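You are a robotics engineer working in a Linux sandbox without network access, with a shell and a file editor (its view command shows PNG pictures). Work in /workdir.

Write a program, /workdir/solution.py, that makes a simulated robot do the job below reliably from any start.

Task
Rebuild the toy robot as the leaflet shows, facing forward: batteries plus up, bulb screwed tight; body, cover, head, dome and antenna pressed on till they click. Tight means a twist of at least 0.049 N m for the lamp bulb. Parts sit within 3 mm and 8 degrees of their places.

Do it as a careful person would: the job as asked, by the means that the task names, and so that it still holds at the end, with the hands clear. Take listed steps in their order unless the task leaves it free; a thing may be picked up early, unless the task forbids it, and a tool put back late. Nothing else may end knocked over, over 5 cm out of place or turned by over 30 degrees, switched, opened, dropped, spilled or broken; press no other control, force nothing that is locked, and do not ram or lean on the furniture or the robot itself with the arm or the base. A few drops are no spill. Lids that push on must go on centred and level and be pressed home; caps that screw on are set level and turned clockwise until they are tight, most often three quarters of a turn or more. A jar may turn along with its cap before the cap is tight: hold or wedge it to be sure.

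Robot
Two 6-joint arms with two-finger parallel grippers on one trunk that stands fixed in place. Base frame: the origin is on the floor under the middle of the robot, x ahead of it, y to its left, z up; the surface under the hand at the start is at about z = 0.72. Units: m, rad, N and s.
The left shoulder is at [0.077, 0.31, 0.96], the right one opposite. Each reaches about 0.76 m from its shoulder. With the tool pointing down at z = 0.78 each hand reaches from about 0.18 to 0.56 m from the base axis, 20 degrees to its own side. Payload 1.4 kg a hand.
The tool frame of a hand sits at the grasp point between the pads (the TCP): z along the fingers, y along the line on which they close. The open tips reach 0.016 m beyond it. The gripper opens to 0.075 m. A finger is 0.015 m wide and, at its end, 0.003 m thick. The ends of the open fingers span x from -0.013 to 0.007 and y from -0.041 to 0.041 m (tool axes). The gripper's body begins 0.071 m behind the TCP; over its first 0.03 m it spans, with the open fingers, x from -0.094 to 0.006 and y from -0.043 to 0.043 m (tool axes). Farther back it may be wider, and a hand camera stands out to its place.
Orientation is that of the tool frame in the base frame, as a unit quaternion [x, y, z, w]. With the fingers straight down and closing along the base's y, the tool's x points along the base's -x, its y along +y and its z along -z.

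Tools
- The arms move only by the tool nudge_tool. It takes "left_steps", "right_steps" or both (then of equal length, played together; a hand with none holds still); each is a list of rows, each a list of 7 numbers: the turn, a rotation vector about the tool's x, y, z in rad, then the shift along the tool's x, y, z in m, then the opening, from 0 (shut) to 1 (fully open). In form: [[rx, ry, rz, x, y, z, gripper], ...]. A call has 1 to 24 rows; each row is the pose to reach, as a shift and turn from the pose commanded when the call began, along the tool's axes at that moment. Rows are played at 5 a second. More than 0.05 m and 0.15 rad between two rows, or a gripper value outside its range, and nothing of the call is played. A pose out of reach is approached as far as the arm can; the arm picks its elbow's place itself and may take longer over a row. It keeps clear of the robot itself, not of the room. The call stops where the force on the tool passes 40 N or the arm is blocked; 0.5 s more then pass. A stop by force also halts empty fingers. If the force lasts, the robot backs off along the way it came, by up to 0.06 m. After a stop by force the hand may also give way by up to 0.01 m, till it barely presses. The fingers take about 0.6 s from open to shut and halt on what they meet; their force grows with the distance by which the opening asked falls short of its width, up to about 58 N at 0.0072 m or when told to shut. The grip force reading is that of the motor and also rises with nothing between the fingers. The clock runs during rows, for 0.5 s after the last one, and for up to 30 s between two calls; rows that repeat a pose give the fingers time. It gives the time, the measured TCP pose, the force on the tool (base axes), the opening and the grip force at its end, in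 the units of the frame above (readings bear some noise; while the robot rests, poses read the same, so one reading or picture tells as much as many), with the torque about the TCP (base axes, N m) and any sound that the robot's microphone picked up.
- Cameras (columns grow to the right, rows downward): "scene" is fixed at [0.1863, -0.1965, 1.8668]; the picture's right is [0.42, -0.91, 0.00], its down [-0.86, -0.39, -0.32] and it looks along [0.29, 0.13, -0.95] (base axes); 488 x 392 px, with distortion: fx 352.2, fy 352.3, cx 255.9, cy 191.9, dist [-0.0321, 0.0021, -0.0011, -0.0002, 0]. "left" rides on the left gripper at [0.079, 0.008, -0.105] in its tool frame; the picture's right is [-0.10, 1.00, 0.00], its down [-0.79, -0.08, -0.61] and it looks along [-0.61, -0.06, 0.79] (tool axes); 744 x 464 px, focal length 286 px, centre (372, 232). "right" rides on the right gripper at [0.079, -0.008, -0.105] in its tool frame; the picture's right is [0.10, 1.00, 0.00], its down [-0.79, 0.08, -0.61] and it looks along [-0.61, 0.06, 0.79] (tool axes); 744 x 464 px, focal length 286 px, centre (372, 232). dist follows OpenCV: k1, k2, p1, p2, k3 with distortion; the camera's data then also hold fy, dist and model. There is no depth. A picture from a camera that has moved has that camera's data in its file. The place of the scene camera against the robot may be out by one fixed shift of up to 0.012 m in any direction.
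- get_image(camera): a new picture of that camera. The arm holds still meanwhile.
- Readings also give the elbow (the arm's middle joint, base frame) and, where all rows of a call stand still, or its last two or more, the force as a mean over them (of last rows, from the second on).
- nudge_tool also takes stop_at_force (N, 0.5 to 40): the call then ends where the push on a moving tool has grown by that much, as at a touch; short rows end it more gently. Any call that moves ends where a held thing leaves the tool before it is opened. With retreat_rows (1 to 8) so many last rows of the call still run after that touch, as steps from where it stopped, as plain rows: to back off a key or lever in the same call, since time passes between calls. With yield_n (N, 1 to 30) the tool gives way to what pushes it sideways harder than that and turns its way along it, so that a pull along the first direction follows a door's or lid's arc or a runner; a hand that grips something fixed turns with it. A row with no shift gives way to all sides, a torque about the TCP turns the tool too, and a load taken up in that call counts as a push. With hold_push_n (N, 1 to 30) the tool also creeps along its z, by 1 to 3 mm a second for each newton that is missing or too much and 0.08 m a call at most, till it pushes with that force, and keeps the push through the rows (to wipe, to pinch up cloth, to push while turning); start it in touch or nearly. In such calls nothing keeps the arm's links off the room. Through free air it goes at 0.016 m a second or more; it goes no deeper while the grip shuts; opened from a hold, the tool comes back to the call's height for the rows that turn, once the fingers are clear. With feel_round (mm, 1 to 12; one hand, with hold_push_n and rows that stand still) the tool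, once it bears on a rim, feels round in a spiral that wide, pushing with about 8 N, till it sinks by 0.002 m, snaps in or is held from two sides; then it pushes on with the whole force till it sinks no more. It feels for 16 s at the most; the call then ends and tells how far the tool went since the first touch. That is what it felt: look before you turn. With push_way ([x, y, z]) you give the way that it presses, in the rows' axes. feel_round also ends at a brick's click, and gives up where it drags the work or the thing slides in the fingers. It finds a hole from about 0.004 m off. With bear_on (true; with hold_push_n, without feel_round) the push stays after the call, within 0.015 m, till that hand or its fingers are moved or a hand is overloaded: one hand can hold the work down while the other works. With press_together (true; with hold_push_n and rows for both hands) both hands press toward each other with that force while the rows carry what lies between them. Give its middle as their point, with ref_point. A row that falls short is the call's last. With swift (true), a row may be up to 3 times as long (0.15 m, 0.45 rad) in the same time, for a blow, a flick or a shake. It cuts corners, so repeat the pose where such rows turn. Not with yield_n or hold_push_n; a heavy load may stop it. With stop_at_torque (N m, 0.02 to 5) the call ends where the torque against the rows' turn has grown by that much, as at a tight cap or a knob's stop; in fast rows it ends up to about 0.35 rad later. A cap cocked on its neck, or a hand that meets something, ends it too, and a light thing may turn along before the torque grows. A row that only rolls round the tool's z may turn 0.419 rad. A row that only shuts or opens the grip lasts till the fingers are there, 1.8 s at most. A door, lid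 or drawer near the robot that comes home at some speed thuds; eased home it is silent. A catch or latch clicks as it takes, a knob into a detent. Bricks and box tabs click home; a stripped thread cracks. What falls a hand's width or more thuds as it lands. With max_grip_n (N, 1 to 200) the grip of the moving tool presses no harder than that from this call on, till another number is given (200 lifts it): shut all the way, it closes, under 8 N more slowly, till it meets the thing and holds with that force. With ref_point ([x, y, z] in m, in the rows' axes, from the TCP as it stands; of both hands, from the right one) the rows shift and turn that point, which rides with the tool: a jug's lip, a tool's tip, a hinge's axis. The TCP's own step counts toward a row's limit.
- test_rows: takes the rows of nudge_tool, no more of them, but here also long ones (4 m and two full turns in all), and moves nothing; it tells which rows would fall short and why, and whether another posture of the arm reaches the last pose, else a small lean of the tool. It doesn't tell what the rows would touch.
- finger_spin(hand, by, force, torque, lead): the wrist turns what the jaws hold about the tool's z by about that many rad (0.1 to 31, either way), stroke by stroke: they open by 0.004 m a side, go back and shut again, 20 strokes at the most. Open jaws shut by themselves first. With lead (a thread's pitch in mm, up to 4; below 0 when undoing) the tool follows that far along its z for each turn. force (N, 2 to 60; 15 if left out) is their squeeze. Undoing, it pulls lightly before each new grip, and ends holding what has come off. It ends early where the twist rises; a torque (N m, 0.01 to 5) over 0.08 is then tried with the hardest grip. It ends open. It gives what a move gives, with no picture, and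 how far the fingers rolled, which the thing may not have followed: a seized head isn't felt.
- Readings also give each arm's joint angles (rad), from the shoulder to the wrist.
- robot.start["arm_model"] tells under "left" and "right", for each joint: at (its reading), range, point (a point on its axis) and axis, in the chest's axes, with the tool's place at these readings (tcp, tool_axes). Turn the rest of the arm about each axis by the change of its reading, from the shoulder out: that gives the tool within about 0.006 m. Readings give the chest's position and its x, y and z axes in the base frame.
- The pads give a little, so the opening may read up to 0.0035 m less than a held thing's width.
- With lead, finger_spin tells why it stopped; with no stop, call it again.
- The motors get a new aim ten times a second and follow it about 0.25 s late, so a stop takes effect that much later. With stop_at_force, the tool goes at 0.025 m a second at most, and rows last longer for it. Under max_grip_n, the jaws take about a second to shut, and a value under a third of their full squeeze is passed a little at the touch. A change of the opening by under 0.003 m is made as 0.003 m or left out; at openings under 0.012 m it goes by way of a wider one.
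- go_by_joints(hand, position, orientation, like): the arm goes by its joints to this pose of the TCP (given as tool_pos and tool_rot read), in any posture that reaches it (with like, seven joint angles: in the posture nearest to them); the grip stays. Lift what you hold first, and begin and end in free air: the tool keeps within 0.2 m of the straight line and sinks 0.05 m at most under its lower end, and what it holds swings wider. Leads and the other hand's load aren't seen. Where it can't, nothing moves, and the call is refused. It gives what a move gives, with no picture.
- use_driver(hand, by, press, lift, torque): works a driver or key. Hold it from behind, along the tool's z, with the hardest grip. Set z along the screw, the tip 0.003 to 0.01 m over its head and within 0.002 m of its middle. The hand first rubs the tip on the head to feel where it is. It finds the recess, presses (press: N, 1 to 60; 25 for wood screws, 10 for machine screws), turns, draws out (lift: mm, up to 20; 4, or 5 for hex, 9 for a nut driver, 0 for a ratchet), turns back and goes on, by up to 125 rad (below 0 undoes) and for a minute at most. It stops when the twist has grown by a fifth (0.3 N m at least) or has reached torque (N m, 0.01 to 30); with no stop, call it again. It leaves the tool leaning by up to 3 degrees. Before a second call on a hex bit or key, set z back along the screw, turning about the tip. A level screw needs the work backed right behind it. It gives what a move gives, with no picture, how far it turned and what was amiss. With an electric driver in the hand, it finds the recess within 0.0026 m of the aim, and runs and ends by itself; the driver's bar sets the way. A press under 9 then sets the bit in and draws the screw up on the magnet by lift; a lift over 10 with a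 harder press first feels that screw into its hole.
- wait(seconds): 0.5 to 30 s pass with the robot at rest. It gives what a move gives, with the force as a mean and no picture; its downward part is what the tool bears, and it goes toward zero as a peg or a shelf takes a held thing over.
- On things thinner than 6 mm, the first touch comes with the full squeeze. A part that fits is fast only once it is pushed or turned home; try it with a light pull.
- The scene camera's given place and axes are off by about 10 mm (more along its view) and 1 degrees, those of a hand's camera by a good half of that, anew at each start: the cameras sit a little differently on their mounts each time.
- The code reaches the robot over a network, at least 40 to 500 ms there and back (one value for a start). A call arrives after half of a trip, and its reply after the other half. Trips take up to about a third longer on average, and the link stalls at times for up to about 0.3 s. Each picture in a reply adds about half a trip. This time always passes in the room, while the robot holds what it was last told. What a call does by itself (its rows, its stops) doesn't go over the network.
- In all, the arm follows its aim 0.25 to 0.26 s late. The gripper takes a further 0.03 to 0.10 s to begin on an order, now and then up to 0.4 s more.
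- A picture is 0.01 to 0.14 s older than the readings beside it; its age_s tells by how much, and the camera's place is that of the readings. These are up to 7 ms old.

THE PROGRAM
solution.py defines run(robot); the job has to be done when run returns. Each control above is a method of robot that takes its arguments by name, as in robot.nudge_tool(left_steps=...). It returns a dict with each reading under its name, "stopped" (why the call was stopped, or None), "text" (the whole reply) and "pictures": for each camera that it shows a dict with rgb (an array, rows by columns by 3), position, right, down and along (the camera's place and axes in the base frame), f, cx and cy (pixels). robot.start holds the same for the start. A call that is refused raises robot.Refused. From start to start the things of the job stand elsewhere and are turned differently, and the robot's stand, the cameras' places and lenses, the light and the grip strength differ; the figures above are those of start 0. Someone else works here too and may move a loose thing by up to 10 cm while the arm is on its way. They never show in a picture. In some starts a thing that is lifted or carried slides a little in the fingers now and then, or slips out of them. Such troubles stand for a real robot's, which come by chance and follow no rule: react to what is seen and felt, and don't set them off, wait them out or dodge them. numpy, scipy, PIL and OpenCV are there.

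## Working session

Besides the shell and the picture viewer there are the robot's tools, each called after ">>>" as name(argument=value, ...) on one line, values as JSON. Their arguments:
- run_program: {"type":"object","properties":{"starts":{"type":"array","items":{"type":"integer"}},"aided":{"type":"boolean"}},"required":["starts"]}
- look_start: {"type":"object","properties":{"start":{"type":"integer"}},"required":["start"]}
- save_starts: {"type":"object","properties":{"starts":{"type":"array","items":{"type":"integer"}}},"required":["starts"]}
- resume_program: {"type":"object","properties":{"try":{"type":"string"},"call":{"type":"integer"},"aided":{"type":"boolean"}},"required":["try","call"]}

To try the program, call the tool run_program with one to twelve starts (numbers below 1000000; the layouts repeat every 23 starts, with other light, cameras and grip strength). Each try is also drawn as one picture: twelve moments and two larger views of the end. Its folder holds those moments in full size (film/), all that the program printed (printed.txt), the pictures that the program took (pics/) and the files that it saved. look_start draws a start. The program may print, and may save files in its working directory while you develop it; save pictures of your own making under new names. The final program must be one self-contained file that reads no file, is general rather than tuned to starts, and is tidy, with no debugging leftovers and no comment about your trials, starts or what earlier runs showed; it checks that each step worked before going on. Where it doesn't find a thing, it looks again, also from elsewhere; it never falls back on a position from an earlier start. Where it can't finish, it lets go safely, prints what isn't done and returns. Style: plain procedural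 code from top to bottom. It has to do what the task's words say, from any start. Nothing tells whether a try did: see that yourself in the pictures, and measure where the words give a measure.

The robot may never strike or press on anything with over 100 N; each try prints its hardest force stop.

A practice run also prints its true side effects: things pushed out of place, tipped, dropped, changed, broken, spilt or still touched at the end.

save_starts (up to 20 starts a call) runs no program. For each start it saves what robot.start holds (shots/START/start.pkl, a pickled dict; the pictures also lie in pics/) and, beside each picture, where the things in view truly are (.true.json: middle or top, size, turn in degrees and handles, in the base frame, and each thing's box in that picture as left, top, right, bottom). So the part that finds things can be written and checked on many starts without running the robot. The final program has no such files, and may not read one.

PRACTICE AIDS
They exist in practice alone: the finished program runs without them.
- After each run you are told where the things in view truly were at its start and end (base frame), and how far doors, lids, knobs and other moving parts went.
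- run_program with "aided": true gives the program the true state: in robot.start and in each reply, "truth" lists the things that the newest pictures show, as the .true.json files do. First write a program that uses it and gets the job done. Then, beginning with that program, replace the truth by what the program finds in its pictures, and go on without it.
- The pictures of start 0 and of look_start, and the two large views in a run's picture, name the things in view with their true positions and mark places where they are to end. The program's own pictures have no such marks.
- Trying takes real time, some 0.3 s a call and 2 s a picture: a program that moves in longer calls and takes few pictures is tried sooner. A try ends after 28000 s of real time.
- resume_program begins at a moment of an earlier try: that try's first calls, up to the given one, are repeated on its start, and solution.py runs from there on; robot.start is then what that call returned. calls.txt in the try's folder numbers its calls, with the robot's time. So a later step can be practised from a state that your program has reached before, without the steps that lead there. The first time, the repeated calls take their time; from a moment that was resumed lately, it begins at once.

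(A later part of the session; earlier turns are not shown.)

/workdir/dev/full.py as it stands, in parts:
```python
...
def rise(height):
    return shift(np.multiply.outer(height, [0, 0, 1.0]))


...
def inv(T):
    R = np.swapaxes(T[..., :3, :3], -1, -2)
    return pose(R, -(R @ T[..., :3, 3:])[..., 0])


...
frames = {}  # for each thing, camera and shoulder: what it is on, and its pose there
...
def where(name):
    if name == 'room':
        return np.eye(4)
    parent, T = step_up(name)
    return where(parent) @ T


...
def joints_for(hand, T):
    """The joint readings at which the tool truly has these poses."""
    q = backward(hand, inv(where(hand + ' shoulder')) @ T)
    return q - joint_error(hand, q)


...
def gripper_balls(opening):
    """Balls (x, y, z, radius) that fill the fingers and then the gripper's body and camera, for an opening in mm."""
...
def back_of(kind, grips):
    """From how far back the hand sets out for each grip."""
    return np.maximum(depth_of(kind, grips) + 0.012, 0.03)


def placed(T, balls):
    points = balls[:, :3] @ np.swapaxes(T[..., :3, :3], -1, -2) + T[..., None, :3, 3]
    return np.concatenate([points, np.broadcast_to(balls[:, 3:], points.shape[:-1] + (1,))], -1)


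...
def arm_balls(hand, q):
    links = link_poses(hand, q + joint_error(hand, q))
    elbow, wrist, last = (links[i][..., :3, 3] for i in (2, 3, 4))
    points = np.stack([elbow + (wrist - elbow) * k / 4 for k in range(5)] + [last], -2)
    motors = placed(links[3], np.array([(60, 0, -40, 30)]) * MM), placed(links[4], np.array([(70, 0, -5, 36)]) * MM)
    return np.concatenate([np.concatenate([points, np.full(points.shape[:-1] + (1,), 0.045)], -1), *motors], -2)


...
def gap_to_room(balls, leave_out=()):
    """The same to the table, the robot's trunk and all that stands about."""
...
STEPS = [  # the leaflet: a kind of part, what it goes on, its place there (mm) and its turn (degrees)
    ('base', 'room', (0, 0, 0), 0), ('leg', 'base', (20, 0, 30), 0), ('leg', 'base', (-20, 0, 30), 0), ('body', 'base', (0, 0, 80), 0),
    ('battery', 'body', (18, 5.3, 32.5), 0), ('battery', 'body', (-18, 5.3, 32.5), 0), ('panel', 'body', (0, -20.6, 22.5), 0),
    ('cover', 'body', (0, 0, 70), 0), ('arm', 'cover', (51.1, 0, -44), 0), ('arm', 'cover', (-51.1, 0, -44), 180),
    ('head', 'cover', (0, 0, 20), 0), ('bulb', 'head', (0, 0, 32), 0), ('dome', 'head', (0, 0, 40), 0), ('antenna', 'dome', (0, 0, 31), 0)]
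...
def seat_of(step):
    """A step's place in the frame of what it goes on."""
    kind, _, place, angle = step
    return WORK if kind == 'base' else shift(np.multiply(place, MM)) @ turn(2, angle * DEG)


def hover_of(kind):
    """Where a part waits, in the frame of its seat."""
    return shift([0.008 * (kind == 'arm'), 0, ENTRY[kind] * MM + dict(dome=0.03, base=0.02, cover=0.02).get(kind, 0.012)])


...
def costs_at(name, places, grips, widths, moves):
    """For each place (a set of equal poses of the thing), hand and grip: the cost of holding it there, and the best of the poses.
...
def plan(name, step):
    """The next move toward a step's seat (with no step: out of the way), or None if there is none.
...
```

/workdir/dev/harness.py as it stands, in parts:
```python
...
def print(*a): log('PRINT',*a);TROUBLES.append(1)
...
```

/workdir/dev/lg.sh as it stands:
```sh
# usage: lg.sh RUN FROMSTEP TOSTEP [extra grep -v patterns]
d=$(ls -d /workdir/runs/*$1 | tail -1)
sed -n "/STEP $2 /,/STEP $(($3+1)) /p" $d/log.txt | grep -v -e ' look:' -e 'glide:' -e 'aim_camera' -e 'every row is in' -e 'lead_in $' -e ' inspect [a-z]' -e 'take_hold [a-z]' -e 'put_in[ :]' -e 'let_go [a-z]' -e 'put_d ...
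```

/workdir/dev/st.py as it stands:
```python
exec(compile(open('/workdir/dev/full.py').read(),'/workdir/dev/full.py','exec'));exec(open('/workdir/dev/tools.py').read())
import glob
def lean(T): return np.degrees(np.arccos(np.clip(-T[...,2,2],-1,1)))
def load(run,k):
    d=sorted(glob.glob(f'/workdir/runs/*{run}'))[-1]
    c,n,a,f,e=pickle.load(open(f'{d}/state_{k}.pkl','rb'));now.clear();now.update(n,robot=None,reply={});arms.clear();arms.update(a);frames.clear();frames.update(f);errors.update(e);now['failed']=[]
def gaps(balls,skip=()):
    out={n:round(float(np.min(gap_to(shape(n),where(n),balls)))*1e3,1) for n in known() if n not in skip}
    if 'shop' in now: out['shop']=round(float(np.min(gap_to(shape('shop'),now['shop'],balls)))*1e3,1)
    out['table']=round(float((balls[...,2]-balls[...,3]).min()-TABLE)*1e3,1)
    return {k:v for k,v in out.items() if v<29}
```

```bash
cd /workdir && cat > tmp/a.py <<'EOF'
exec(open('/workdir/dev/st.py').read())
load('019_start7',9);step=STEPS[8];n='arm 1'
print(plan(n,step))
h=frames[n]['on'];g=inv(frames[n]['pose']);seat=where(step[1])@seat_of(step)
print(costs_at(n,seat[None,None],g[None],np.array([frames[n]['width']]),[seat@hover_of('arm')@inv(seat)]))
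print(back_of('arm',g),frames[n]['width'])
T=seat@g
for U in (T,T@rise(-back_of('arm',g)),seat@hover_of('arm')@g):
    print(gaps(placed(U,gripper_balls(46)),[n]),gap_to_room(placed(U,gripper_balls(46)),[n]),gap_to_room(arm_balls(h,joints_for(h,U)),[n]),np.round(arm_balls(h,joints_for(h,U)),3))
EOF
export OMP_NUM_THREADS=1 OPENBLAS_NUM_THREADS=1; python tmp/a.py
```

```text
None
(array([[[inf],
        [inf]]], dtype=float32), array([[[0],
        [0]]]))
0.03 0.0391
{'body': 19.1, 'battery 2': 18.5, 'panel': 23.9, 'cover': 4.0} 0.004001788215375151 0.03 [[ 0.1  -0.24  1.22  0.04]
 [ 0.14 -0.19  1.2   0.04]
 [ 0.17 -0.14  1.18  0.04]
 [ 0.21 -0.1   1.17  0.04]
 [ 0.24 -0.05  1.15  0.04]
 [ 0.24 -0.05  1.07  0.04]
 [ 0.28 -0.    1.1   0.03]
 [ 0.28  0.01  1.06  0.04]]
{} -0.0028580753961463257 0.03 [[ 0.1  -0.24  1.22  0.04]
 [ 0.13 -0.19  1.21  0.04]
 [ 0.17 -0.14  1.2   0.04]
 [ 0.2  -0.09  1.19  0.04]
 [ 0.23 -0.04  1.17  0.04]
 [ 0.23 -0.04  1.1   0.04]
 [ 0.27  0.01  1.13  0.03]
 [ 0.27  0.02  1.09  0.04]]
{} 0.002899629872079007 0.03 [[ 0.09 -0.25  1.22  0.04]
 [ 0.13 -0.2   1.21  0.04]
 [ 0.17 -0.15  1.2   0.04]
 [ 0.2  -0.1   1.19  0.04]
 [ 0.24 -0.05  1.18  0.04]
 [ 0.24 -0.06  1.1   0.04]
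 [ 0.27 -0.01  1.13  0.03]
 [ 0.28 -0.    1.09  0.04]]
```

View /workdir/runs/019_start7/film.png

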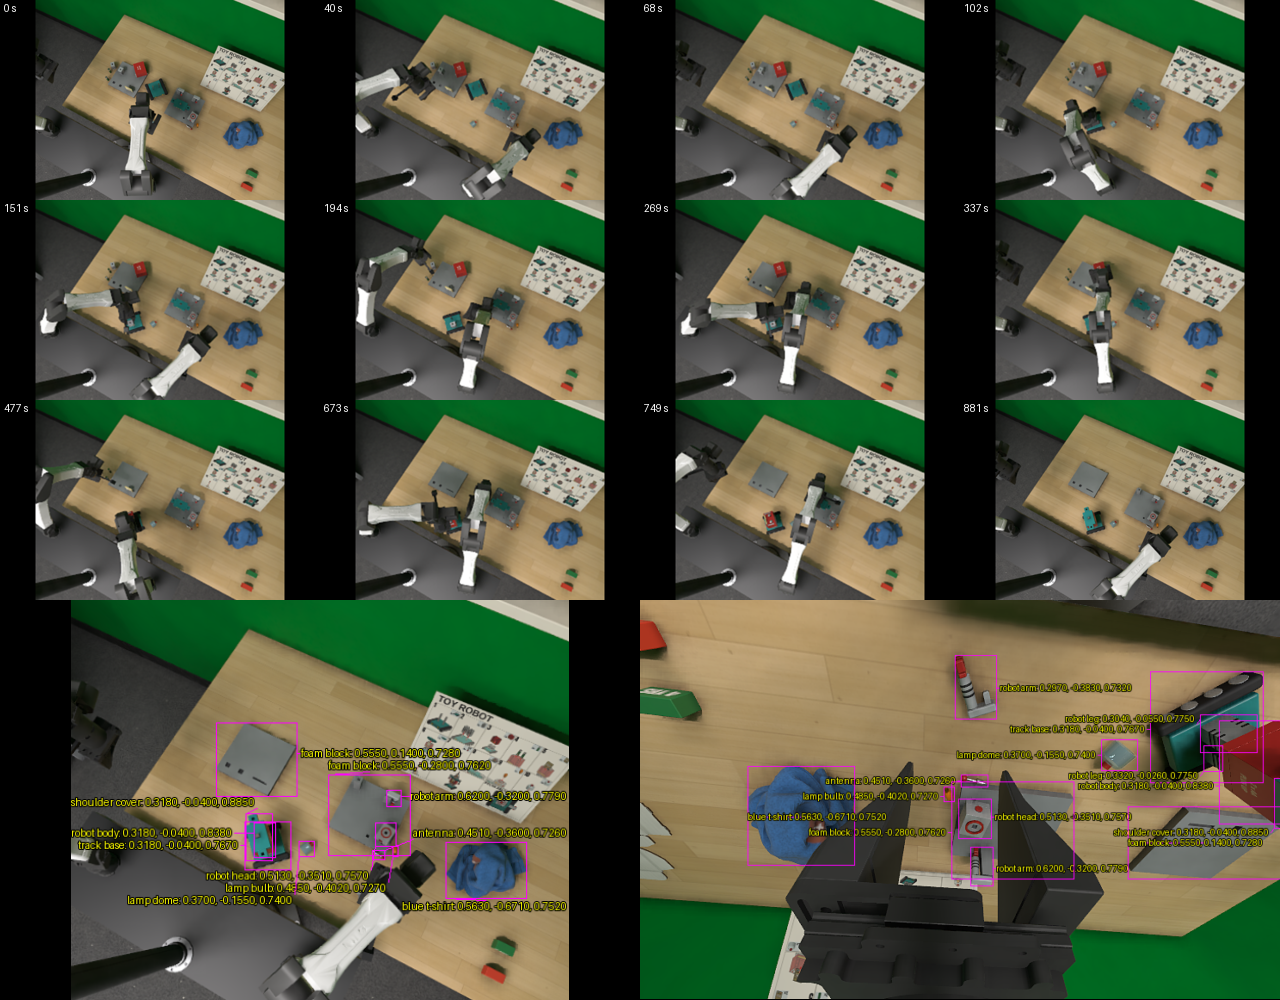

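```bash
cd /workdir && W=170 bash dev/lg.sh 019_start22 6 6 | head -42; echo; W=170 bash dev/lg.sh 019_start0 6 6 | head -40
```

```text
[389] ======== STEP 6 ('panel', 'body', (0, -20.6, 22.5), 0)
[389] locate 
[394] inspect: panel True doubt 2.5 rivals 0 est [489, 75, 762] y-95 t3 true [490, 81, 754] y-94 t0
[394] locate: panel
[394] plan: panel cost 0.4 left w4 lean 10>8 last True to [ 0.3  -0.03  0.84] pad [ 1.  0. 54.]
[399] bring 1 [-0.1 0.0 0.6 1.2 4.0 -7.5] > [0.0 0.4 0.2 -1.5 2.1 -2.0]
[401] take_hold: width 3.8/4.0 force 28.7 off [-0.0 0.0 -0.0 -0.0 0.0 1.1]
[403] check_hold panel 0.74 moved [0.3 -2.6 -0.7 -0.2 0.3 1.3] w3.8 est [490, 81, 791] y-94 t0 true [490, 81, 784] y-94 t0
[403] plan: panel cost 0.4 left w4 lean 10>10 last True to [ 0.3  -0.03  0.84] pad [ 0.  0. 56.]
[406] check_hold panel 0.68 moved [-0.4 0.2 -0.1 -0.4 0.0 1.8] w3.8 est [304, -26, 912] y-134 t1 true [306, -29, 908] y-134 t0
[410] off [-1.0 -0.1 -0.6 -1.9 2.5 54.8] doubt 0.48
[413] bring 3 [-0.6 -0.8 0.6 -2.6 -0.1 -3.2] > [-1.1 -0.8 0.1 -0.8 0.4 -0.1]
[415] off [-1.5 0.4 -0.0 -1.5 1.8 51.3] doubt 0.42
[419] bring 4 [-1.4 -0.8 0.0 -2.1 -0.1 -1.6] > [-1.2 -1.8 0.5 0.4 0.5 2.1]
[420] dip: 6.1 z 868.8 F[-4.0, 4.6, -2.2]
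[422] off [-2.5 -0.5 -0.7 1.2 -0.0 45.5] doubt 0.41
[423] press: 3.0 at [303.1 -25.  861.9] lean 9.8 F[-0.9, 1.1, 0.3]
[426] off [-2.9 0.2 -0.9 -0.3 0.4 39.1] doubt 0.39
[426] lead_in: True
[426] lower_in 
[429] off [0.2 0.0 -0.2 0.4 0.3 16.8] doubt 0.50
[429] lower_in: True
[432] let_go: est [302, -26, 870] y-135 t0 true [302, -29, 868] y-134 t1
[432] finish 
[434] off [-5.1 0.2 -0.4 0.1 -4.6 0.1] doubt 0.80
[434] PRINT Trouble: the panel is not in its seat.
[434] recover 
[434] locate 
[440] inspect: panel True doubt 1.8 rivals 0 est [300, -25, 854] y-135 t5 true [302, -30, 853] y-134 t0
[440] locate: panel
[440] plan: None
[440] make_way 
[440] way_out: None
[440] make_way: False
[440] PRINT Trouble: the panel cannot be gripped as it lies.
[440] recover 
[440] locate 
[443] inspect: panel True doubt 1.8 rivals 0 est [300, -25, 854] y-135 t5 true [302, -30, 853] y-134 t0
[443] locate: panel
[443] plan: None
[443] make_way 
[443] way_out: None

[378] ======== STEP 6 ('panel', 'body', (0, -20.6, 22.5), 0)
[378] locate 
[382] inspect: panel True doubt 1.8 rivals 0 est [497, 129, 754] y-92 t1 true [490, 138, 754] y-90 t0
[382] locate: panel
[382] plan: panel cost 0.4 left w4 lean 8>8 last True to [ 0.31 -0.02  0.84] pad [ 1.  0. 54.]
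[388] bring 1 [0.3 -0.4 0.9 2.3 0.2 -8.8] > [0.1 -0.2 -0.1 -0.3 0.9 1.3]
[390] take_hold: width 3.7/4.0 force 24.9 off [-0.0 -0.1 -0.0 0.5 0.0 0.8]
[392] check_hold panel 0.74 moved [-0.4 0.1 -0.2 1.9 -0.0 -2.1] w3.7 est [498, 128, 786] y-91 t2 true [490, 138, 784] y-90 t1
[392] plan: panel cost 0.5 left w4 lean 8>8 last True to [ 0.31 -0.02  0.84] pad [-2. -0. 53.]
[395] check_hold panel 0.69 moved [-0.5 -0.0 -0.3 0.2 0.1 -0.4] w3.7 est [305, -25, 918] y-135 t1 true [302, -22, 916] y-134 t1
[399] off [0.5 0.1 -1.2 1.9 1.6 62.7] doubt 0.49
[400] bring 1 [0.3 0.4 1.2 0.6 1.8 -11.3] > [-0.1 -0.0 -0.0 -0.2 -0.5 0.3]
[402] off [-0.2 0.3 -0.2 -1.4 1.0 50.9] doubt 0.42
[406] bring 4 [-0.3 0.1 0.2 -1.4 -0.8 -1.2] > [0.0 -0.3 0.2 -0.4 -0.0 -1.2]
[407] dip: 9.4 z 863.7 F[0.7, -0.4, -0.6]
[409] off [-1.5 -0.3 -0.3 0.5 -0.0 40.6] doubt 0.41
[409] lead_in: True
[409] lower_in 
[412] off [0.2 -2.9 0.6 4.8 -0.1 25.9] doubt 2.18
[413] press: 3.0 at [306.8 -22.5 840.7] lean 8.1 F[0.7, -0.6, 3.8]
[417] off [-0.3 1.4 0.7 -0.4 -0.3 12.9] doubt 0.71
[417] lower_in: True
[420] let_go: est [306, -23, 866] y-134 t1 true [303, -20, 866] y-133 t1
[420] finish 
[422] off [-5.7 0.4 -0.6 -0.2 -5.1 -0.1] doubt 0.70
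[422] PRINT Trouble: the panel is not in its seat.
[422] recover 
[422] locate 
[427] inspect: panel True doubt 2.2 rivals 0 est [305, -22, 853] y-135 t5 true [303, -20, 853] y-133 t0
[427] locate: panel
[427] plan: None
[427] make_way 
[427] way_out: None
[427] make_way: False
[427] PRINT Trouble: the panel cannot be gripped as it lies.
[427] recover 
[427] locate 
[433] inspect: panel True doubt 2.2 rivals 0 est [302, -27, 863] y-134 t8 true [303, -20, 853] y-133 t0
[433] locate: panel
[433] plan: panel cost 0.4 right w4 lean 5>7 last True to [ 0.31 -0.02  0.83] pad [ 2.  0. 61.]
```

```bash
cd /workdir && cat dev/see.py | head -40; python dev/see.py 019_start22 433:panel:70 434:panel:70 2>&1 | tail -3
```

```text
"""usage: see.py RUN call[:name[:half]] ...   pictures with the model drawn in (env RAW=1: none; COLS)"""
exec(open('/workdir/dev/full.py').read());exec(open('/workdir/dev/tools.py').read())
import glob
d=glob.glob(f'/workdir/runs/*{sys.argv[1]}')[-1];REC,SNAP=pickle.load(open(d+'/rec.pkl','rb'))
calls=[r[0] for r in REC if r[1]=='get_image'];files=sorted(glob.glob(d+'/pics/*.png'),key=lambda f:int(os.path.basename(f).split('_')[0]))[-len(calls):]
ims=[]
for a in sys.argv[2:]:
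    a=a.split(':');c=int(a[0]);c=max(k for k in SNAP if k<=c);rgb=cv2.imread(files[calls.index(c)])[:,:,::-1]
    h,view,W,widths,r=SNAP[c];frames.clear()
    for n,T in W.items():
        if n not in SIDE: frames[n]=dict(on='room',pose=T,misses=0,trust=1)
    for x in SIDE: arms[x]=dict(width=widths[x])
    where=lambda n:W[n]
    half=int(a[2]) if len(a)>2 else 70;zoom=1 if len(a)<2 else 240/half
    im=np.ascontiguousarray(cv2.resize(rgb,None,fx=zoom,fy=zoom,interpolation=cv2.INTER_CUBIC)[::-1,::-1]) if os.environ.get('RAW') else overlay(rgb,view,h,None,zoom)
    if len(a)>1:
        n,*z=a[1].replace('_',' ').split('@');p=apply(W[n],np.array([0,0,float(z[0])*MM]) if z else shape(n)['middle'])
        u=(view['size']-1-project(view,apply(inv(W[h+' camera']),p)[None])[0])*zoom
        im=cv2.warpAffine(im,np.array([[1,0,240-u[0]],[0,1,240-u[1]]]),(480,480))
    ims.append(lab(im,f'{c} {h}'))
mont(ims,int(os.environ.get('COLS',2 if ims[0].shape[1]>500 else 3)))
```

View /workdir/tmp/m.png

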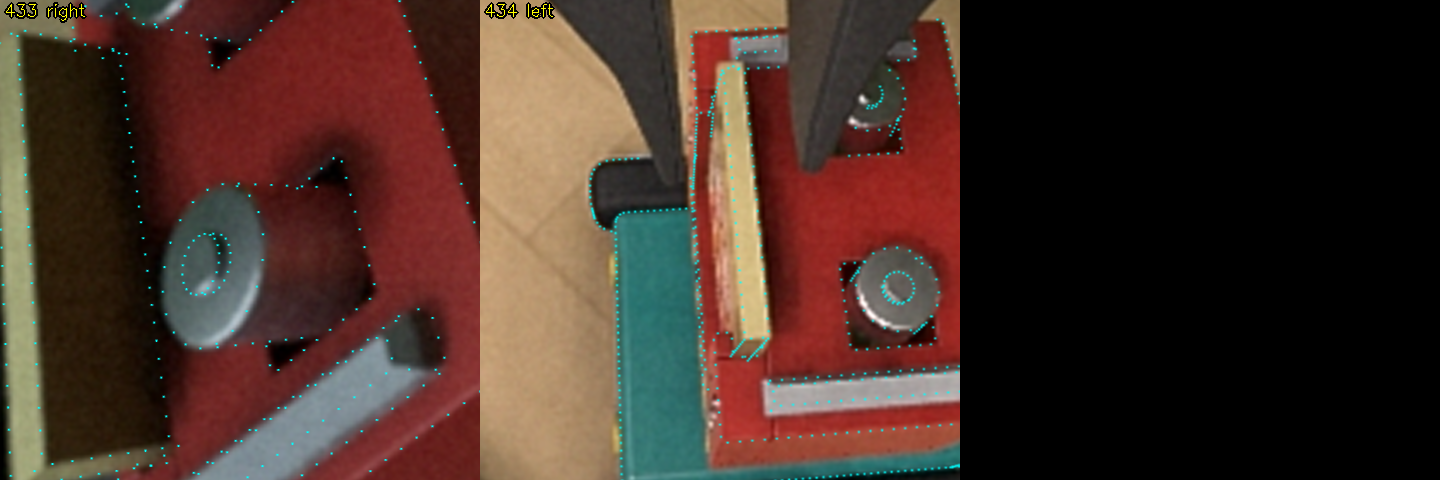

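```bash
cd /workdir && W=150 bash dev/lg.sh 019_start17 2 2 bring plan: | head -70; echo; W=150 bash dev/lg.sh 019_start21 2 2 bring plan: | sed -n '5,45p'; W=150 bash dev/lg.sh 019_start22 4 4 bring plan: | tail -14
```

```text
[126] ======== STEP 2 ('leg', 'base', (-20, 0, 30), 0)
[126] locate 
[129] inspect: leg 2 True doubt 2.5 rivals 0 est [691, 164, 733] y137 t90 true [698, 159, 733] y-170 t90
[129] locate: leg 2
[137] take_hold: width 29.6/30.0 force 25.1 off [-0.0 0.4 -0.1 7.2 0.0 3.2]
[139] check_hold leg 2 0.86 moved [-0.5 -0.6 -0.3 -5.2 0.0 -2.1] w29.6 est [690, 164, 760] y-47 t90 true [696, 158, 758] y-32 t90
[143] check_hold leg 2 0.49 moved [0.2 -1.9 -0.2 5.5 -0.0 1.7] w29.1 est [331, -25, 853] y-135 t2 true [322, -49, 864] y48 t118
[147] off [0.1 1.8 0.4 3.6 0.8 80.3] doubt 1.68
[152] off [-0.3 -9.0 1.3 11.6 2.2 61.9] doubt 1.74
[158] dip: 9.0 z 806.9 F[-3.7, 1.6, -1.0]
[160] off [-1.8 0.0 -0.1 0.3 -3.4 55.9] doubt 1.52
[160] lead_in: True
[160] lower_in 
[163] off [-0.3 -1.4 0.9 -3.4 -0.6 23.9] doubt 1.51
[164] press: 2.0 at [338.  -19.6 773.2] lean 46.4 F[-4.3, 0.6, 2.2]
[168] off [-0.2 -1.7 1.1 -3.3 -0.1 23.9] doubt 1.51
[169] press: 2.0 at [338.4 -20.6 773.2] lean 46.7 F[-1.3, 0.9, 2.8]
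[170] lower_in: True
[173] let_go: est [340, -19, 799] y-134 t2 true [333, -37, 824] y43 t103
[173] finish 
[175] off [-0.0 -0.1 0.0 -0.1 0.0 -0.0] doubt 9.76
[175] PRINT Trouble: the leg is not in its seat.
[175] recover 
[175] locate 
[197] inspect: leg 2 True doubt 2.2 rivals 0 est [307, -52, 775] y-136 t1 true [315, -57, 775] y45 t0
[197] locate: leg 2
[208] take_hold: width 29.6/30.0 force 25.5 off [0.0 0.0 0.0 -0.0 -0.0 0.5]
[210] check_hold leg 2 0.54 moved [0.7 0.3 -0.2 4.3 -0.1 1.5] w29.6 est [309, -49, 850] y-135 t0 true [315, -56, 851] y45 t0
[211] TEXT test_rows left hand would fall short: row 20 (row 20: joint 6 at its end (1 is at the shoulder); short by 0.008 m and 2.513 rad; another po
[214] check_hold leg 2 0.90 moved [0.2 -0.2 -0.1 0.2 0.0 -0.2] w29.6 est [339, -18, 854] y-135 t0 true [347, -23, 854] y-135 t0
[218] off [0.3 0.3 0.0 -6.0 -2.3 79.4] doubt 0.46
[221] off [-0.1 -0.2 0.3 -1.6 1.9 68.9] doubt 0.39
[226] dip: 7.6 z 810.4 F[2.3, -1.1, 0.8]
[228] off [-1.4 -0.7 0.5 0.2 -0.7 60.7] doubt 0.36
[228] lead_in: True
[228] lower_in 
[232] off [0.1 -0.4 -0.1 0.3 -0.5 1.2] doubt 0.33
[232] lower_in: True
[235] let_go: est [337, -23, 776] y-135 t0 true [344, -29, 776] y-135 t1
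[235] finish 
[237] off [-0.6 0.3 -0.2 0.2 -0.9 0.3] doubt 0.45
[237] finish: True
[237] ======== STEP 3 ('body', 'base', (0, 0, 80), 0)

[139] take_hold: width 27.7/30.0 force 22.2 off [0.0 0.1 -0.0 2.1 0.0 1.7]
[141] check_hold leg 2 0.43 moved [0.0 0.0 0.0 -0.0 -0.0 -0.0] w27.7 est [557, 210, 791] y-2 t0 true [607, 204, 790] y172 t0
[144] check_hold leg 2 0.35 moved [0.0 0.0 0.0 0.0 -0.0 -0.0] w27.7 est [330, -25, 852] y-135 t0 true [371, 0, 851] y-142 t1
[148] off [0.2 -0.2 -0.3 0.5 1.2 76.9] doubt 5.00
[154] off [-0.1 0.3 0.2 -1.0 0.9 66.7] doubt 5.00
[156] dip: 8.8 z 811.1 F[-1.2, 1.7, -0.9]
[158] off [-0.9 -0.2 0.2 0.6 -1.2 60.8] doubt 5.01
[158] lead_in: True
[158] lower_in 
[162] off [-0.2 6.4 0.1 2.3 -0.4 -5.4] doubt 2.68
[162] lower_in: True
[165] let_go: est [327, -28, 770] y-135 t6 true [314, -53, 775] y44 t0
[165] finish 
[167] off [-0.0 -0.0 0.0 -0.0 -0.0 -0.0] doubt 6.22
[167] PRINT Trouble: the leg is not in its seat.
[167] recover 
[168] locate 
[184] inspect: leg 2 True doubt 1.9 rivals 0 est [356, 0, 771] y-139 t1 true [369, 0, 771] y-140 t0
[184] locate: leg 2
[192] take_hold: width 29.6/30.0 force 23.3 off [0.0 0.2 -0.0 -0.1 0.0 1.1]
[194] check_hold leg 2 0.90 moved [-0.1 -0.8 0.2 -0.2 -0.1 0.7] w29.6 est [355, 1, 846] y-140 t179 true [369, 1, 846] y-140 t0
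[197] check_hold leg 2 0.91 moved [-0.2 0.2 -0.1 0.1 0.0 0.1] w29.6 est [330, -24, 852] y-135 t0 true [343, -24, 852] y-136 t1
[201] off [-0.3 -0.4 -0.2 -0.5 -0.4 76.8] doubt 0.39
[204] off [-0.2 -0.4 0.3 -0.4 1.2 67.7] doubt 0.32
[208] dip: 9.3 z 812.2 F[0.4, 0.3, 1.0]
[210] off [-0.8 0.1 -0.2 0.2 -0.8 62.1] doubt 0.31
[211] press: 3.0 at [329.8 -23.1 807.7] lean 0.6 F[-0.8, -0.8, 1.9]
[214] off [-0.8 0.5 -0.2 -0.6 -0.5 58.1] doubt 0.30
[214] lead_in: True
[214] lower_in 
[217] off [-0.2 0.4 0.1 0.0 -0.2 0.4] doubt 0.32
[217] lower_in: True
[220] let_go: est [330, -25, 776] y-135 t0 true [343, -25, 775] y-135 t0
[220] finish 
[222] off [-0.6 0.6 -0.3 -0.0 -0.5 0.3] doubt 0.47
[222] finish: True
[222] ======== STEP 3 ('body', 'base', (0, 0, 80), 0)
[339] lead_in: True
[339] lower_in 
[342] off [-0.5 0.1 0.0 0.0 -0.3 12.9] doubt 0.41
[342] lower_in: True
[345] let_go: est [307, -57, 870] y-135 t1 true [308, -60, 869] y30 t1
[345] finish 
[347] off [-1.0 1.8 0.0 -1.4 -1.2 2.1] doubt 1.29
[347] press_by_grip 
[347] PRINT Trouble: no hand can grip the battery from above.
[347] recover 
[347] finish 
[349] off [-0.8 1.4 0.0 -1.1 -1.0 1.8] doubt 1.05
[349] finish: True
[349] ======== STEP 5 ('battery', 'body', (-18, 5.3, 32.5), 0)
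```

```bash
cd /workdir && W=170 bash dev/lg.sh 019_start21 2 2 | head -9; sed -n '/STEP 2 /,/STEP 3 /p' runs/019_start21/log.txt | grep ' look:' | head -6 | cut -c1-200; python dev/see.py 019_start21 132 136 141 144; cp tmp/m.png tmp/m1.png; sed -n '/STEP 2 /,/STEP 3 /p' runs/019_start17/log.txt | sed -n '5,28p' | cut -c1-170;  python dev/see.py 019_start17 139 143 146 147
```

```text
[127] ======== STEP 2 ('leg', 'base', (-20, 0, 30), 0)
[127] locate 
[130] inspect: leg 2 True doubt 3.3 rivals 0 est [555, 210, 761] y178 t0 true [571, 207, 761] y178 t0
[130] locate: leg 2
[130] plan: leg 2 cost 0.1 left w30 lean 8>7 last True to [ 0.33 -0.02  0.75] pad [-1.  0. 27.]
[135] bring 1 [-0.2 0.1 0.2 2.4 1.9 -11.9] > [0.1 0.1 -0.0 -0.8 0.7 -1.0]
[138] bring 2 [-0.0 -0.2 0.0 0.3 0.6 3.7] > [-0.3 -0.7 0.0 2.6 -0.2 5.0]
[139] take_hold: width 27.7/30.0 force 22.2 off [0.0 0.1 -0.0 2.1 0.0 1.7]
[141] check_hold leg 2 0.43 moved [0.0 0.0 0.0 -0.0 -0.0 -0.0] w27.7 est [557, 210, 791] y-2 t0 true [607, 204, 790] y172 t0
[130 239s]   look: l leg 2=0.89 body=0.84
[134 248s]  look: l leg 2=0.88 tray=0.85 body=0.86 battery 1=0.74 battery 2=0.75 panel=0.70
[141 265s] look: l leg 2=0.43
[144 274s]  look: l leg 2=0.35
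[147 278s]  look: r base=0.82 leg 2=0.36
[148 278s]  look: l base=0.88 leg 1=0.93 leg 2=0.33
[128 230s]   aim_camera: left dist 0.157 tilt 49
[129 230s]   look: l leg 2=0.90
[129 230s]  inspect: leg 2 True doubt 2.5 rivals 0 est [691, 164, 733] y137 t90 true [698, 159, 733] y-170 t90
[129 230s] locate: leg 2
[129 230s] plan: leg 2 cost 2.1 left w30 lean 37>53 last True to [ 0.34 -0.02  0.76] pad [ 7.  0. 43.]
[129 230s] take_hold leg 2
[130 230s]  TEXT test_rows every row is in reach
[132 238s]  look: l leg 2=0.87 body=0.87
[133 241s]   glide: [0.2 0.2 0.1 -0.7 1.5 -1.5] F[2.2, -0.8, 0.0]
[133 241s]  bring 1 [0.5 -0.2 -0.1 6.3 2.0 -5.5] > [0.2 0.2 0.1 -0.7 1.5 -1.5]
[134 244s]  glide: [-0.1 0.2 0.2 -1.7 0.3 -1.2] F[8.1, -2.2, -1.4]
[136 248s]  bring 2 [-0.1 0.2 0.2 -1.7 0.3 -1.2] > [0.1 0.1 0.3 -1.5 0.8 -2.6]
[137 250s] take_hold: width 29.6/30.0 force 25.1 off [-0.0 0.4 -0.1 7.2 0.0 3.2]
[138 253s] glide: [-0.1 -0.5 0.1 2.8 -0.0 6.8] F[10.9, -3.5, -2.1]
[139 253s] look: l leg 2=0.86
[139 253s] check_hold leg 2 0.86 moved [-0.5 -0.6 -0.3 -5.2 0.0 -2.1] w29.6 est [690, 164, 760] y-47 t90 true [696, 158, 758] y-32 t90
[139 253s] plan: leg 2 cost 1.1 left w30 lean 37>53 last True to [ 0.34 -0.02  0.76] pad [ 9.  0. 42.]
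[139 253s] put_in leg 2
[140 253s]  TEXT test_rows every row is in reach
[143 264s]  look: l leg 2=0.49
[143 264s]  check_hold leg 2 0.49 moved [0.2 -1.9 -0.2 5.5 -0.0 1.7] w29.1 est [331, -25, 853] y-135 t2 true [322, -49, 864] y48 t118
[144 264s]  TEXT test_rows every row is in reach
[145 269s]  aim_camera: right dist 0.225 tilt 70
[146 269s]  look: r base=0.81 leg 1=0.77 leg 2=0.27
```

View /workdir/tmp/m1.png

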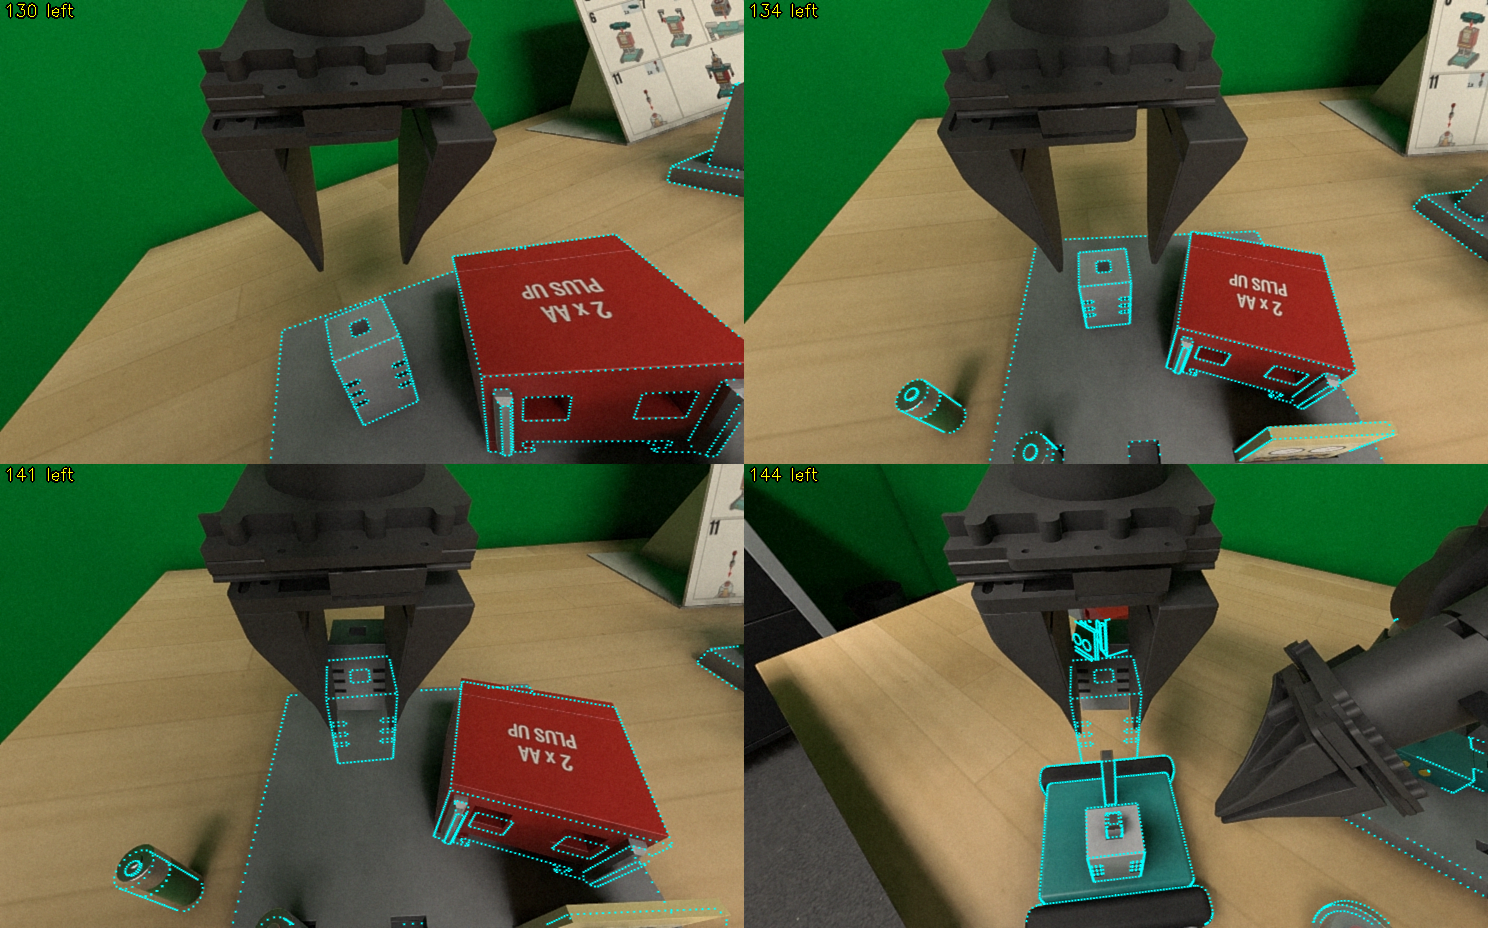

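View /workdir/tmp/m.png

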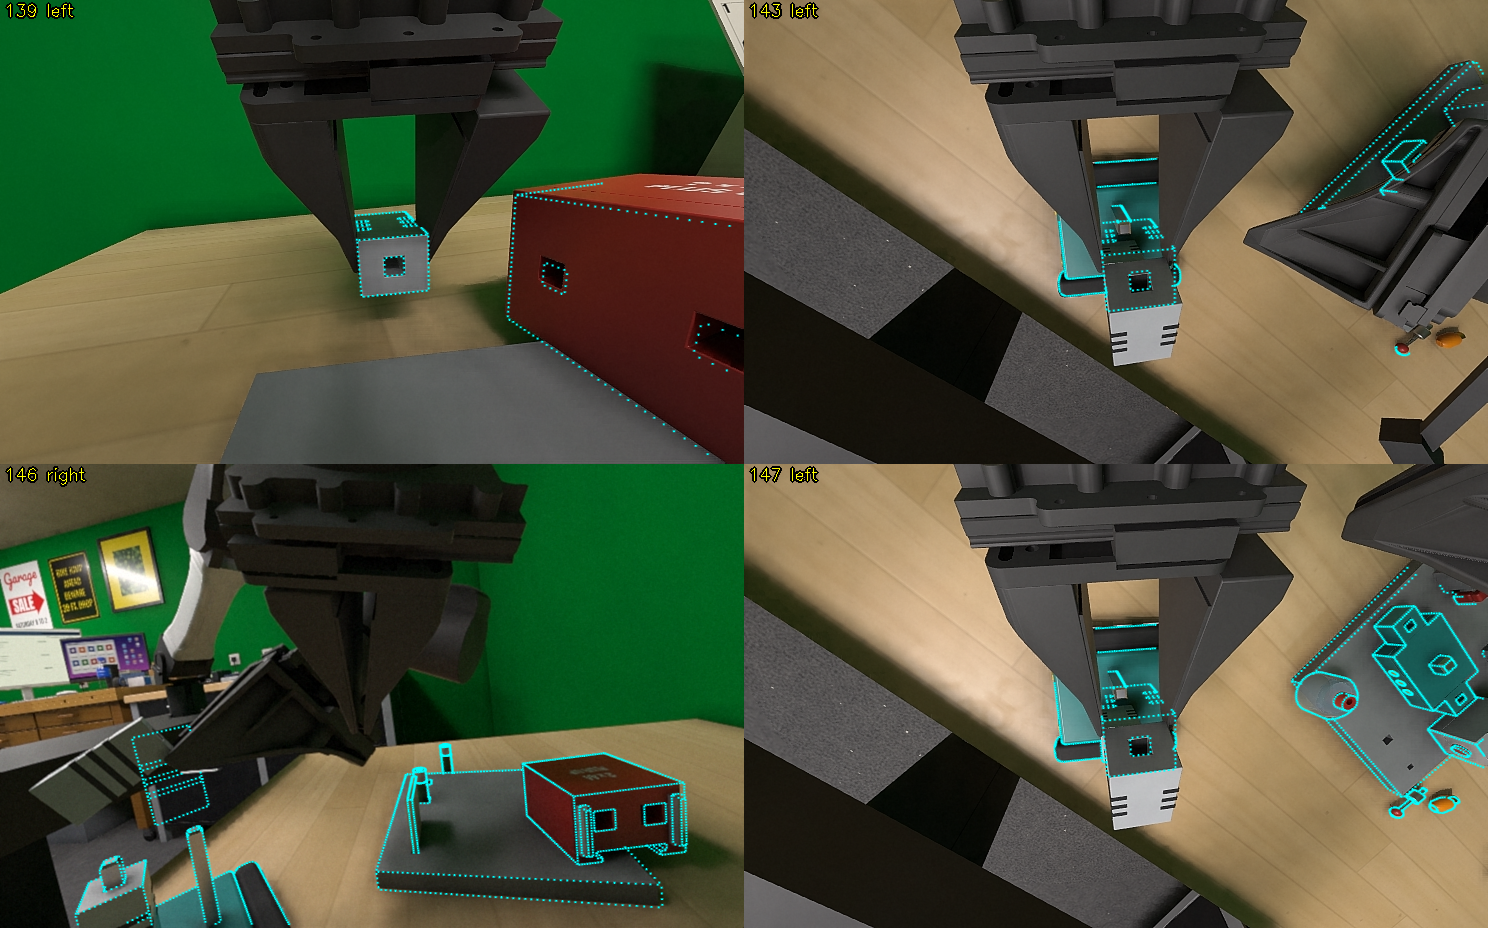

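```bash
cd /workdir && W=200 bash dev/lg.sh 019_start17 3 3 bring | sed -n '1,62p' | grep -v -e locate -e recover; echo;  W=230 bash dev/lg.sh 019_start8 3 3 bring | grep -v -e locate -e recover | head -24
```

```text
[237] ======== STEP 3 ('body', 'base', (0, 0, 80), 0)
[241] inspect: body True doubt 2.3 rivals 0 est [618, 77, 762] y9 t90 true [625, 73, 762] y9 t90
[241] plan: body cost 7.2 left w70 lean 37>52 last False to [0.36 0.18 0.76] pad [-21.  17.  35.]
[255] PRINT Trouble: the body has moved.
[258] adopt: body q0.87 rivals 0 est [634, 73, 759] y1 t97 true [642, 68, 760] y1 t97
[258] inspect: body True doubt 2.7 rivals 0 est [634, 73, 759] y1 t97 true [642, 68, 760] y1 t97
[258] plan: body cost 6.3 left w70 lean 45>30 last False to [0.36 0.24 0.76] pad [11. 20. 35.]
[285] take_hold: width 69.7/70.0 force 36.2 off [-0.0 0.1 -0.1 -0.8 -0.0 -0.1]
[287] check_hold body 0.91 moved [-0.0 -0.6 0.3 -1.3 0.2 0.0] w69.7 est [635, 72, 785] y5 t97 true [642, 68, 784] y5 t97
[287] plan: body cost 4.7 left w70 lean 44>31 last False to [0.36 0.24 0.76] pad [10. 18. 35.]
[290] check_hold body 0.87 moved [0.1 -3.8 -0.0 -0.3 -0.1 0.7] w69.7 est [326, 213, 780] y-50 t90 true [334, 208, 780] y-52 t90
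[294] let_go: est [329, 212, 760] y133 t90 true [334, 208, 780] y-52 t90
[298] inspect: body True doubt 2.2 rivals 0 est [329, 211, 759] y-179 t90 true [337, 207, 759] y107 t90
[298] plan: body cost 1.5 left w53 lean 60>30 last True to [ 0.32 -0.04  0.8 ] pad [-30.   0.  37.]
[306] take_hold: width 52.8/52.6 force 38.1 off [-0.0 -0.0 0.0 -2.0 0.0 0.3]
[307] TEXT nudge_tool stopped in row 10 (left hand): the held thing left the tool; the commanded pose is now the measured one
[308] PRINT Trouble: the left arm was stopped (stopped in row 10 (left hand): the held thing left the tool; the commanded pose is now the measured one).
[314] inspect: body True doubt 1.8 rivals 0 est [337, 214, 758] y-106 t90 true [345, 211, 759] y35 t90
[314] plan: body cost 1.3 left w53 lean 60>30 last True to [ 0.32 -0.04  0.8 ] pad [-32.   0.  36.]
[317] PRINT Trouble: the left arm has no clear way.
[320] inspect: body True doubt 1.7 rivals 0 est [337, 214, 758] y-152 t90 true [345, 211, 759] y35 t90
[320] plan: body cost 2.0 left w53 lean 67>22 last True to [ 0.32 -0.04  0.8 ] pad [-34.   0.  43.]
[320] PRINT Trouble: the left arm has no clear way.
[323] inspect: body True doubt 1.6 rivals 0 est [337, 214, 759] y-175 t90 true [345, 211, 759] y35 t90
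[323] plan: body cost 2.3 left w53 lean 60>30 last True to [ 0.32 -0.04  0.8 ] pad [-32.   0.  36.]
[323] make_way 
[323] way_out: None
[323] make_way: False
[323] PRINT Trouble: the left arm has no clear way.
[326] inspect: body True doubt 1.5 rivals 0 est [337, 214, 759] y171 t90 true [345, 211, 759] y35 t90
[326] plan: body cost 2.4 left w53 lean 60>30 last True to [ 0.32 -0.04  0.8 ] pad [-30.   0.  37.]
[333] take_hold: width 52.8/52.6 force 36.2 off [-0.0 -0.0 0.1 0.0 0.0 -0.5]
[335] check_hold body 0.85 moved [-0.3 -0.1 -0.6 -0.9 -0.1 1.3] w52.8 est [339, 215, 789] y-33 t90 true [346, 210, 790] y-38 t90
[335] plan: body cost 0.3 left w53 lean 60>30 last True to [ 0.32 -0.04  0.8 ] pad [-30.  -0.  38.]
[339] check_hold body 0.85 moved [0.2 -2.6 0.1 -0.3 0.0 -0.2] w52.8 est [322, -39, 865] y-135 t3 true [330, -44, 865] y-135 t2
[343] off [0.5 2.1 -0.4 39.3 1.3 27.5] doubt 1.01
[343] PRINT Trouble: the body is far from its seat.
[343] plan: body cost 1.8 left w53 lean 30>32 last True to [ 0.35 -0.01  0.8 ] pad [-30.  -0.  38.]
[346] check_hold body 0.84 moved [0.0 -0.3 -0.0 0.0 -0.0 -0.3] w52.8 est [350, -11, 866] y-135 t0 true [359, -16, 865] y-135 t0
[350] off [0.3 0.5 0.0 -0.4 1.8 28.5] doubt 0.75
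[356] off [0.2 0.6 -0.3 -1.1 1.4 19.3] doubt 0.69
[358] dip: 7.8 z 813.0 F[-6.6, 2.9, -1.4]

[292] ======== STEP 3 ('body', 'base', (0, 0, 80), 0)
[295] inspect: body True doubt 1.5 rivals 0 est [593, 78, 761] y-96 t90 true [601, 93, 762] y-95 t90
[295] plan: None
[295] make_way 
[295] way_out: body -> body left way [0.1  0.99 0.  ] travel 46 cost 0.7
[295] shove body est [593, 78, 761] y-96 t90 true [601, 93, 762] y-95 t90
[310] push_along: [-0.4 0.1 -0.2 1.1 -0.7 1.2] F[-0.4, 0.5, -0.6]
[313] adopt: body q0.86 rivals 0 est [595, 116, 761] y-90 t89 true [603, 132, 762] y-89 t90
[317] inspect: body True doubt 1.6 rivals 0 est [596, 117, 761] y-90 t89 true [603, 132, 762] y-89 t90
[317] shove: est [596, 117, 761] y-90 t89 true [603, 132, 762] y-89 t90
[317] make_way: True
[320] inspect: body True doubt 1.5 rivals 0 est [596, 117, 760] y-90 t89 true [603, 132, 762] y-89 t90
[320] plan: None
[320] make_way 
[320] way_out: body -> body left way [-0.  1.  0.] travel 46 cost 0.4
[320] shove body est [596, 117, 760] y-90 t89 true [603, 132, 762] y-89 t90
[321] TEXT test_rows left hand would fall short: row 16, 17, 18, 19, 20 (row 16: the arm can't take that pose from this posture; short by 0.011 m and 5.498 rad; another posture of the arm reaches the last pose)
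[331] push_along: [-0.1 0.3 -0.1 -1.0 1.6 -1.2] F[-2.2, 1.3, -0.1]
[334] adopt: body q0.85 rivals 0 est [596, 156, 759] y-90 t89 true [603, 171, 762] y-89 t90
[338] inspect: body True doubt 1.5 rivals 0 est [597, 157, 760] y-90 t89 true [603, 171, 762] y-89 t90
[338] shove: est [597, 157, 760] y-90 t89 true [603, 171, 762] y-89 t90
[338] make_way: True
[341] inspect: body True doubt 1.4 rivals 0 est [597, 157, 760] y-90 t89 true [603, 171, 762] y-89 t90
[341] plan: None
```

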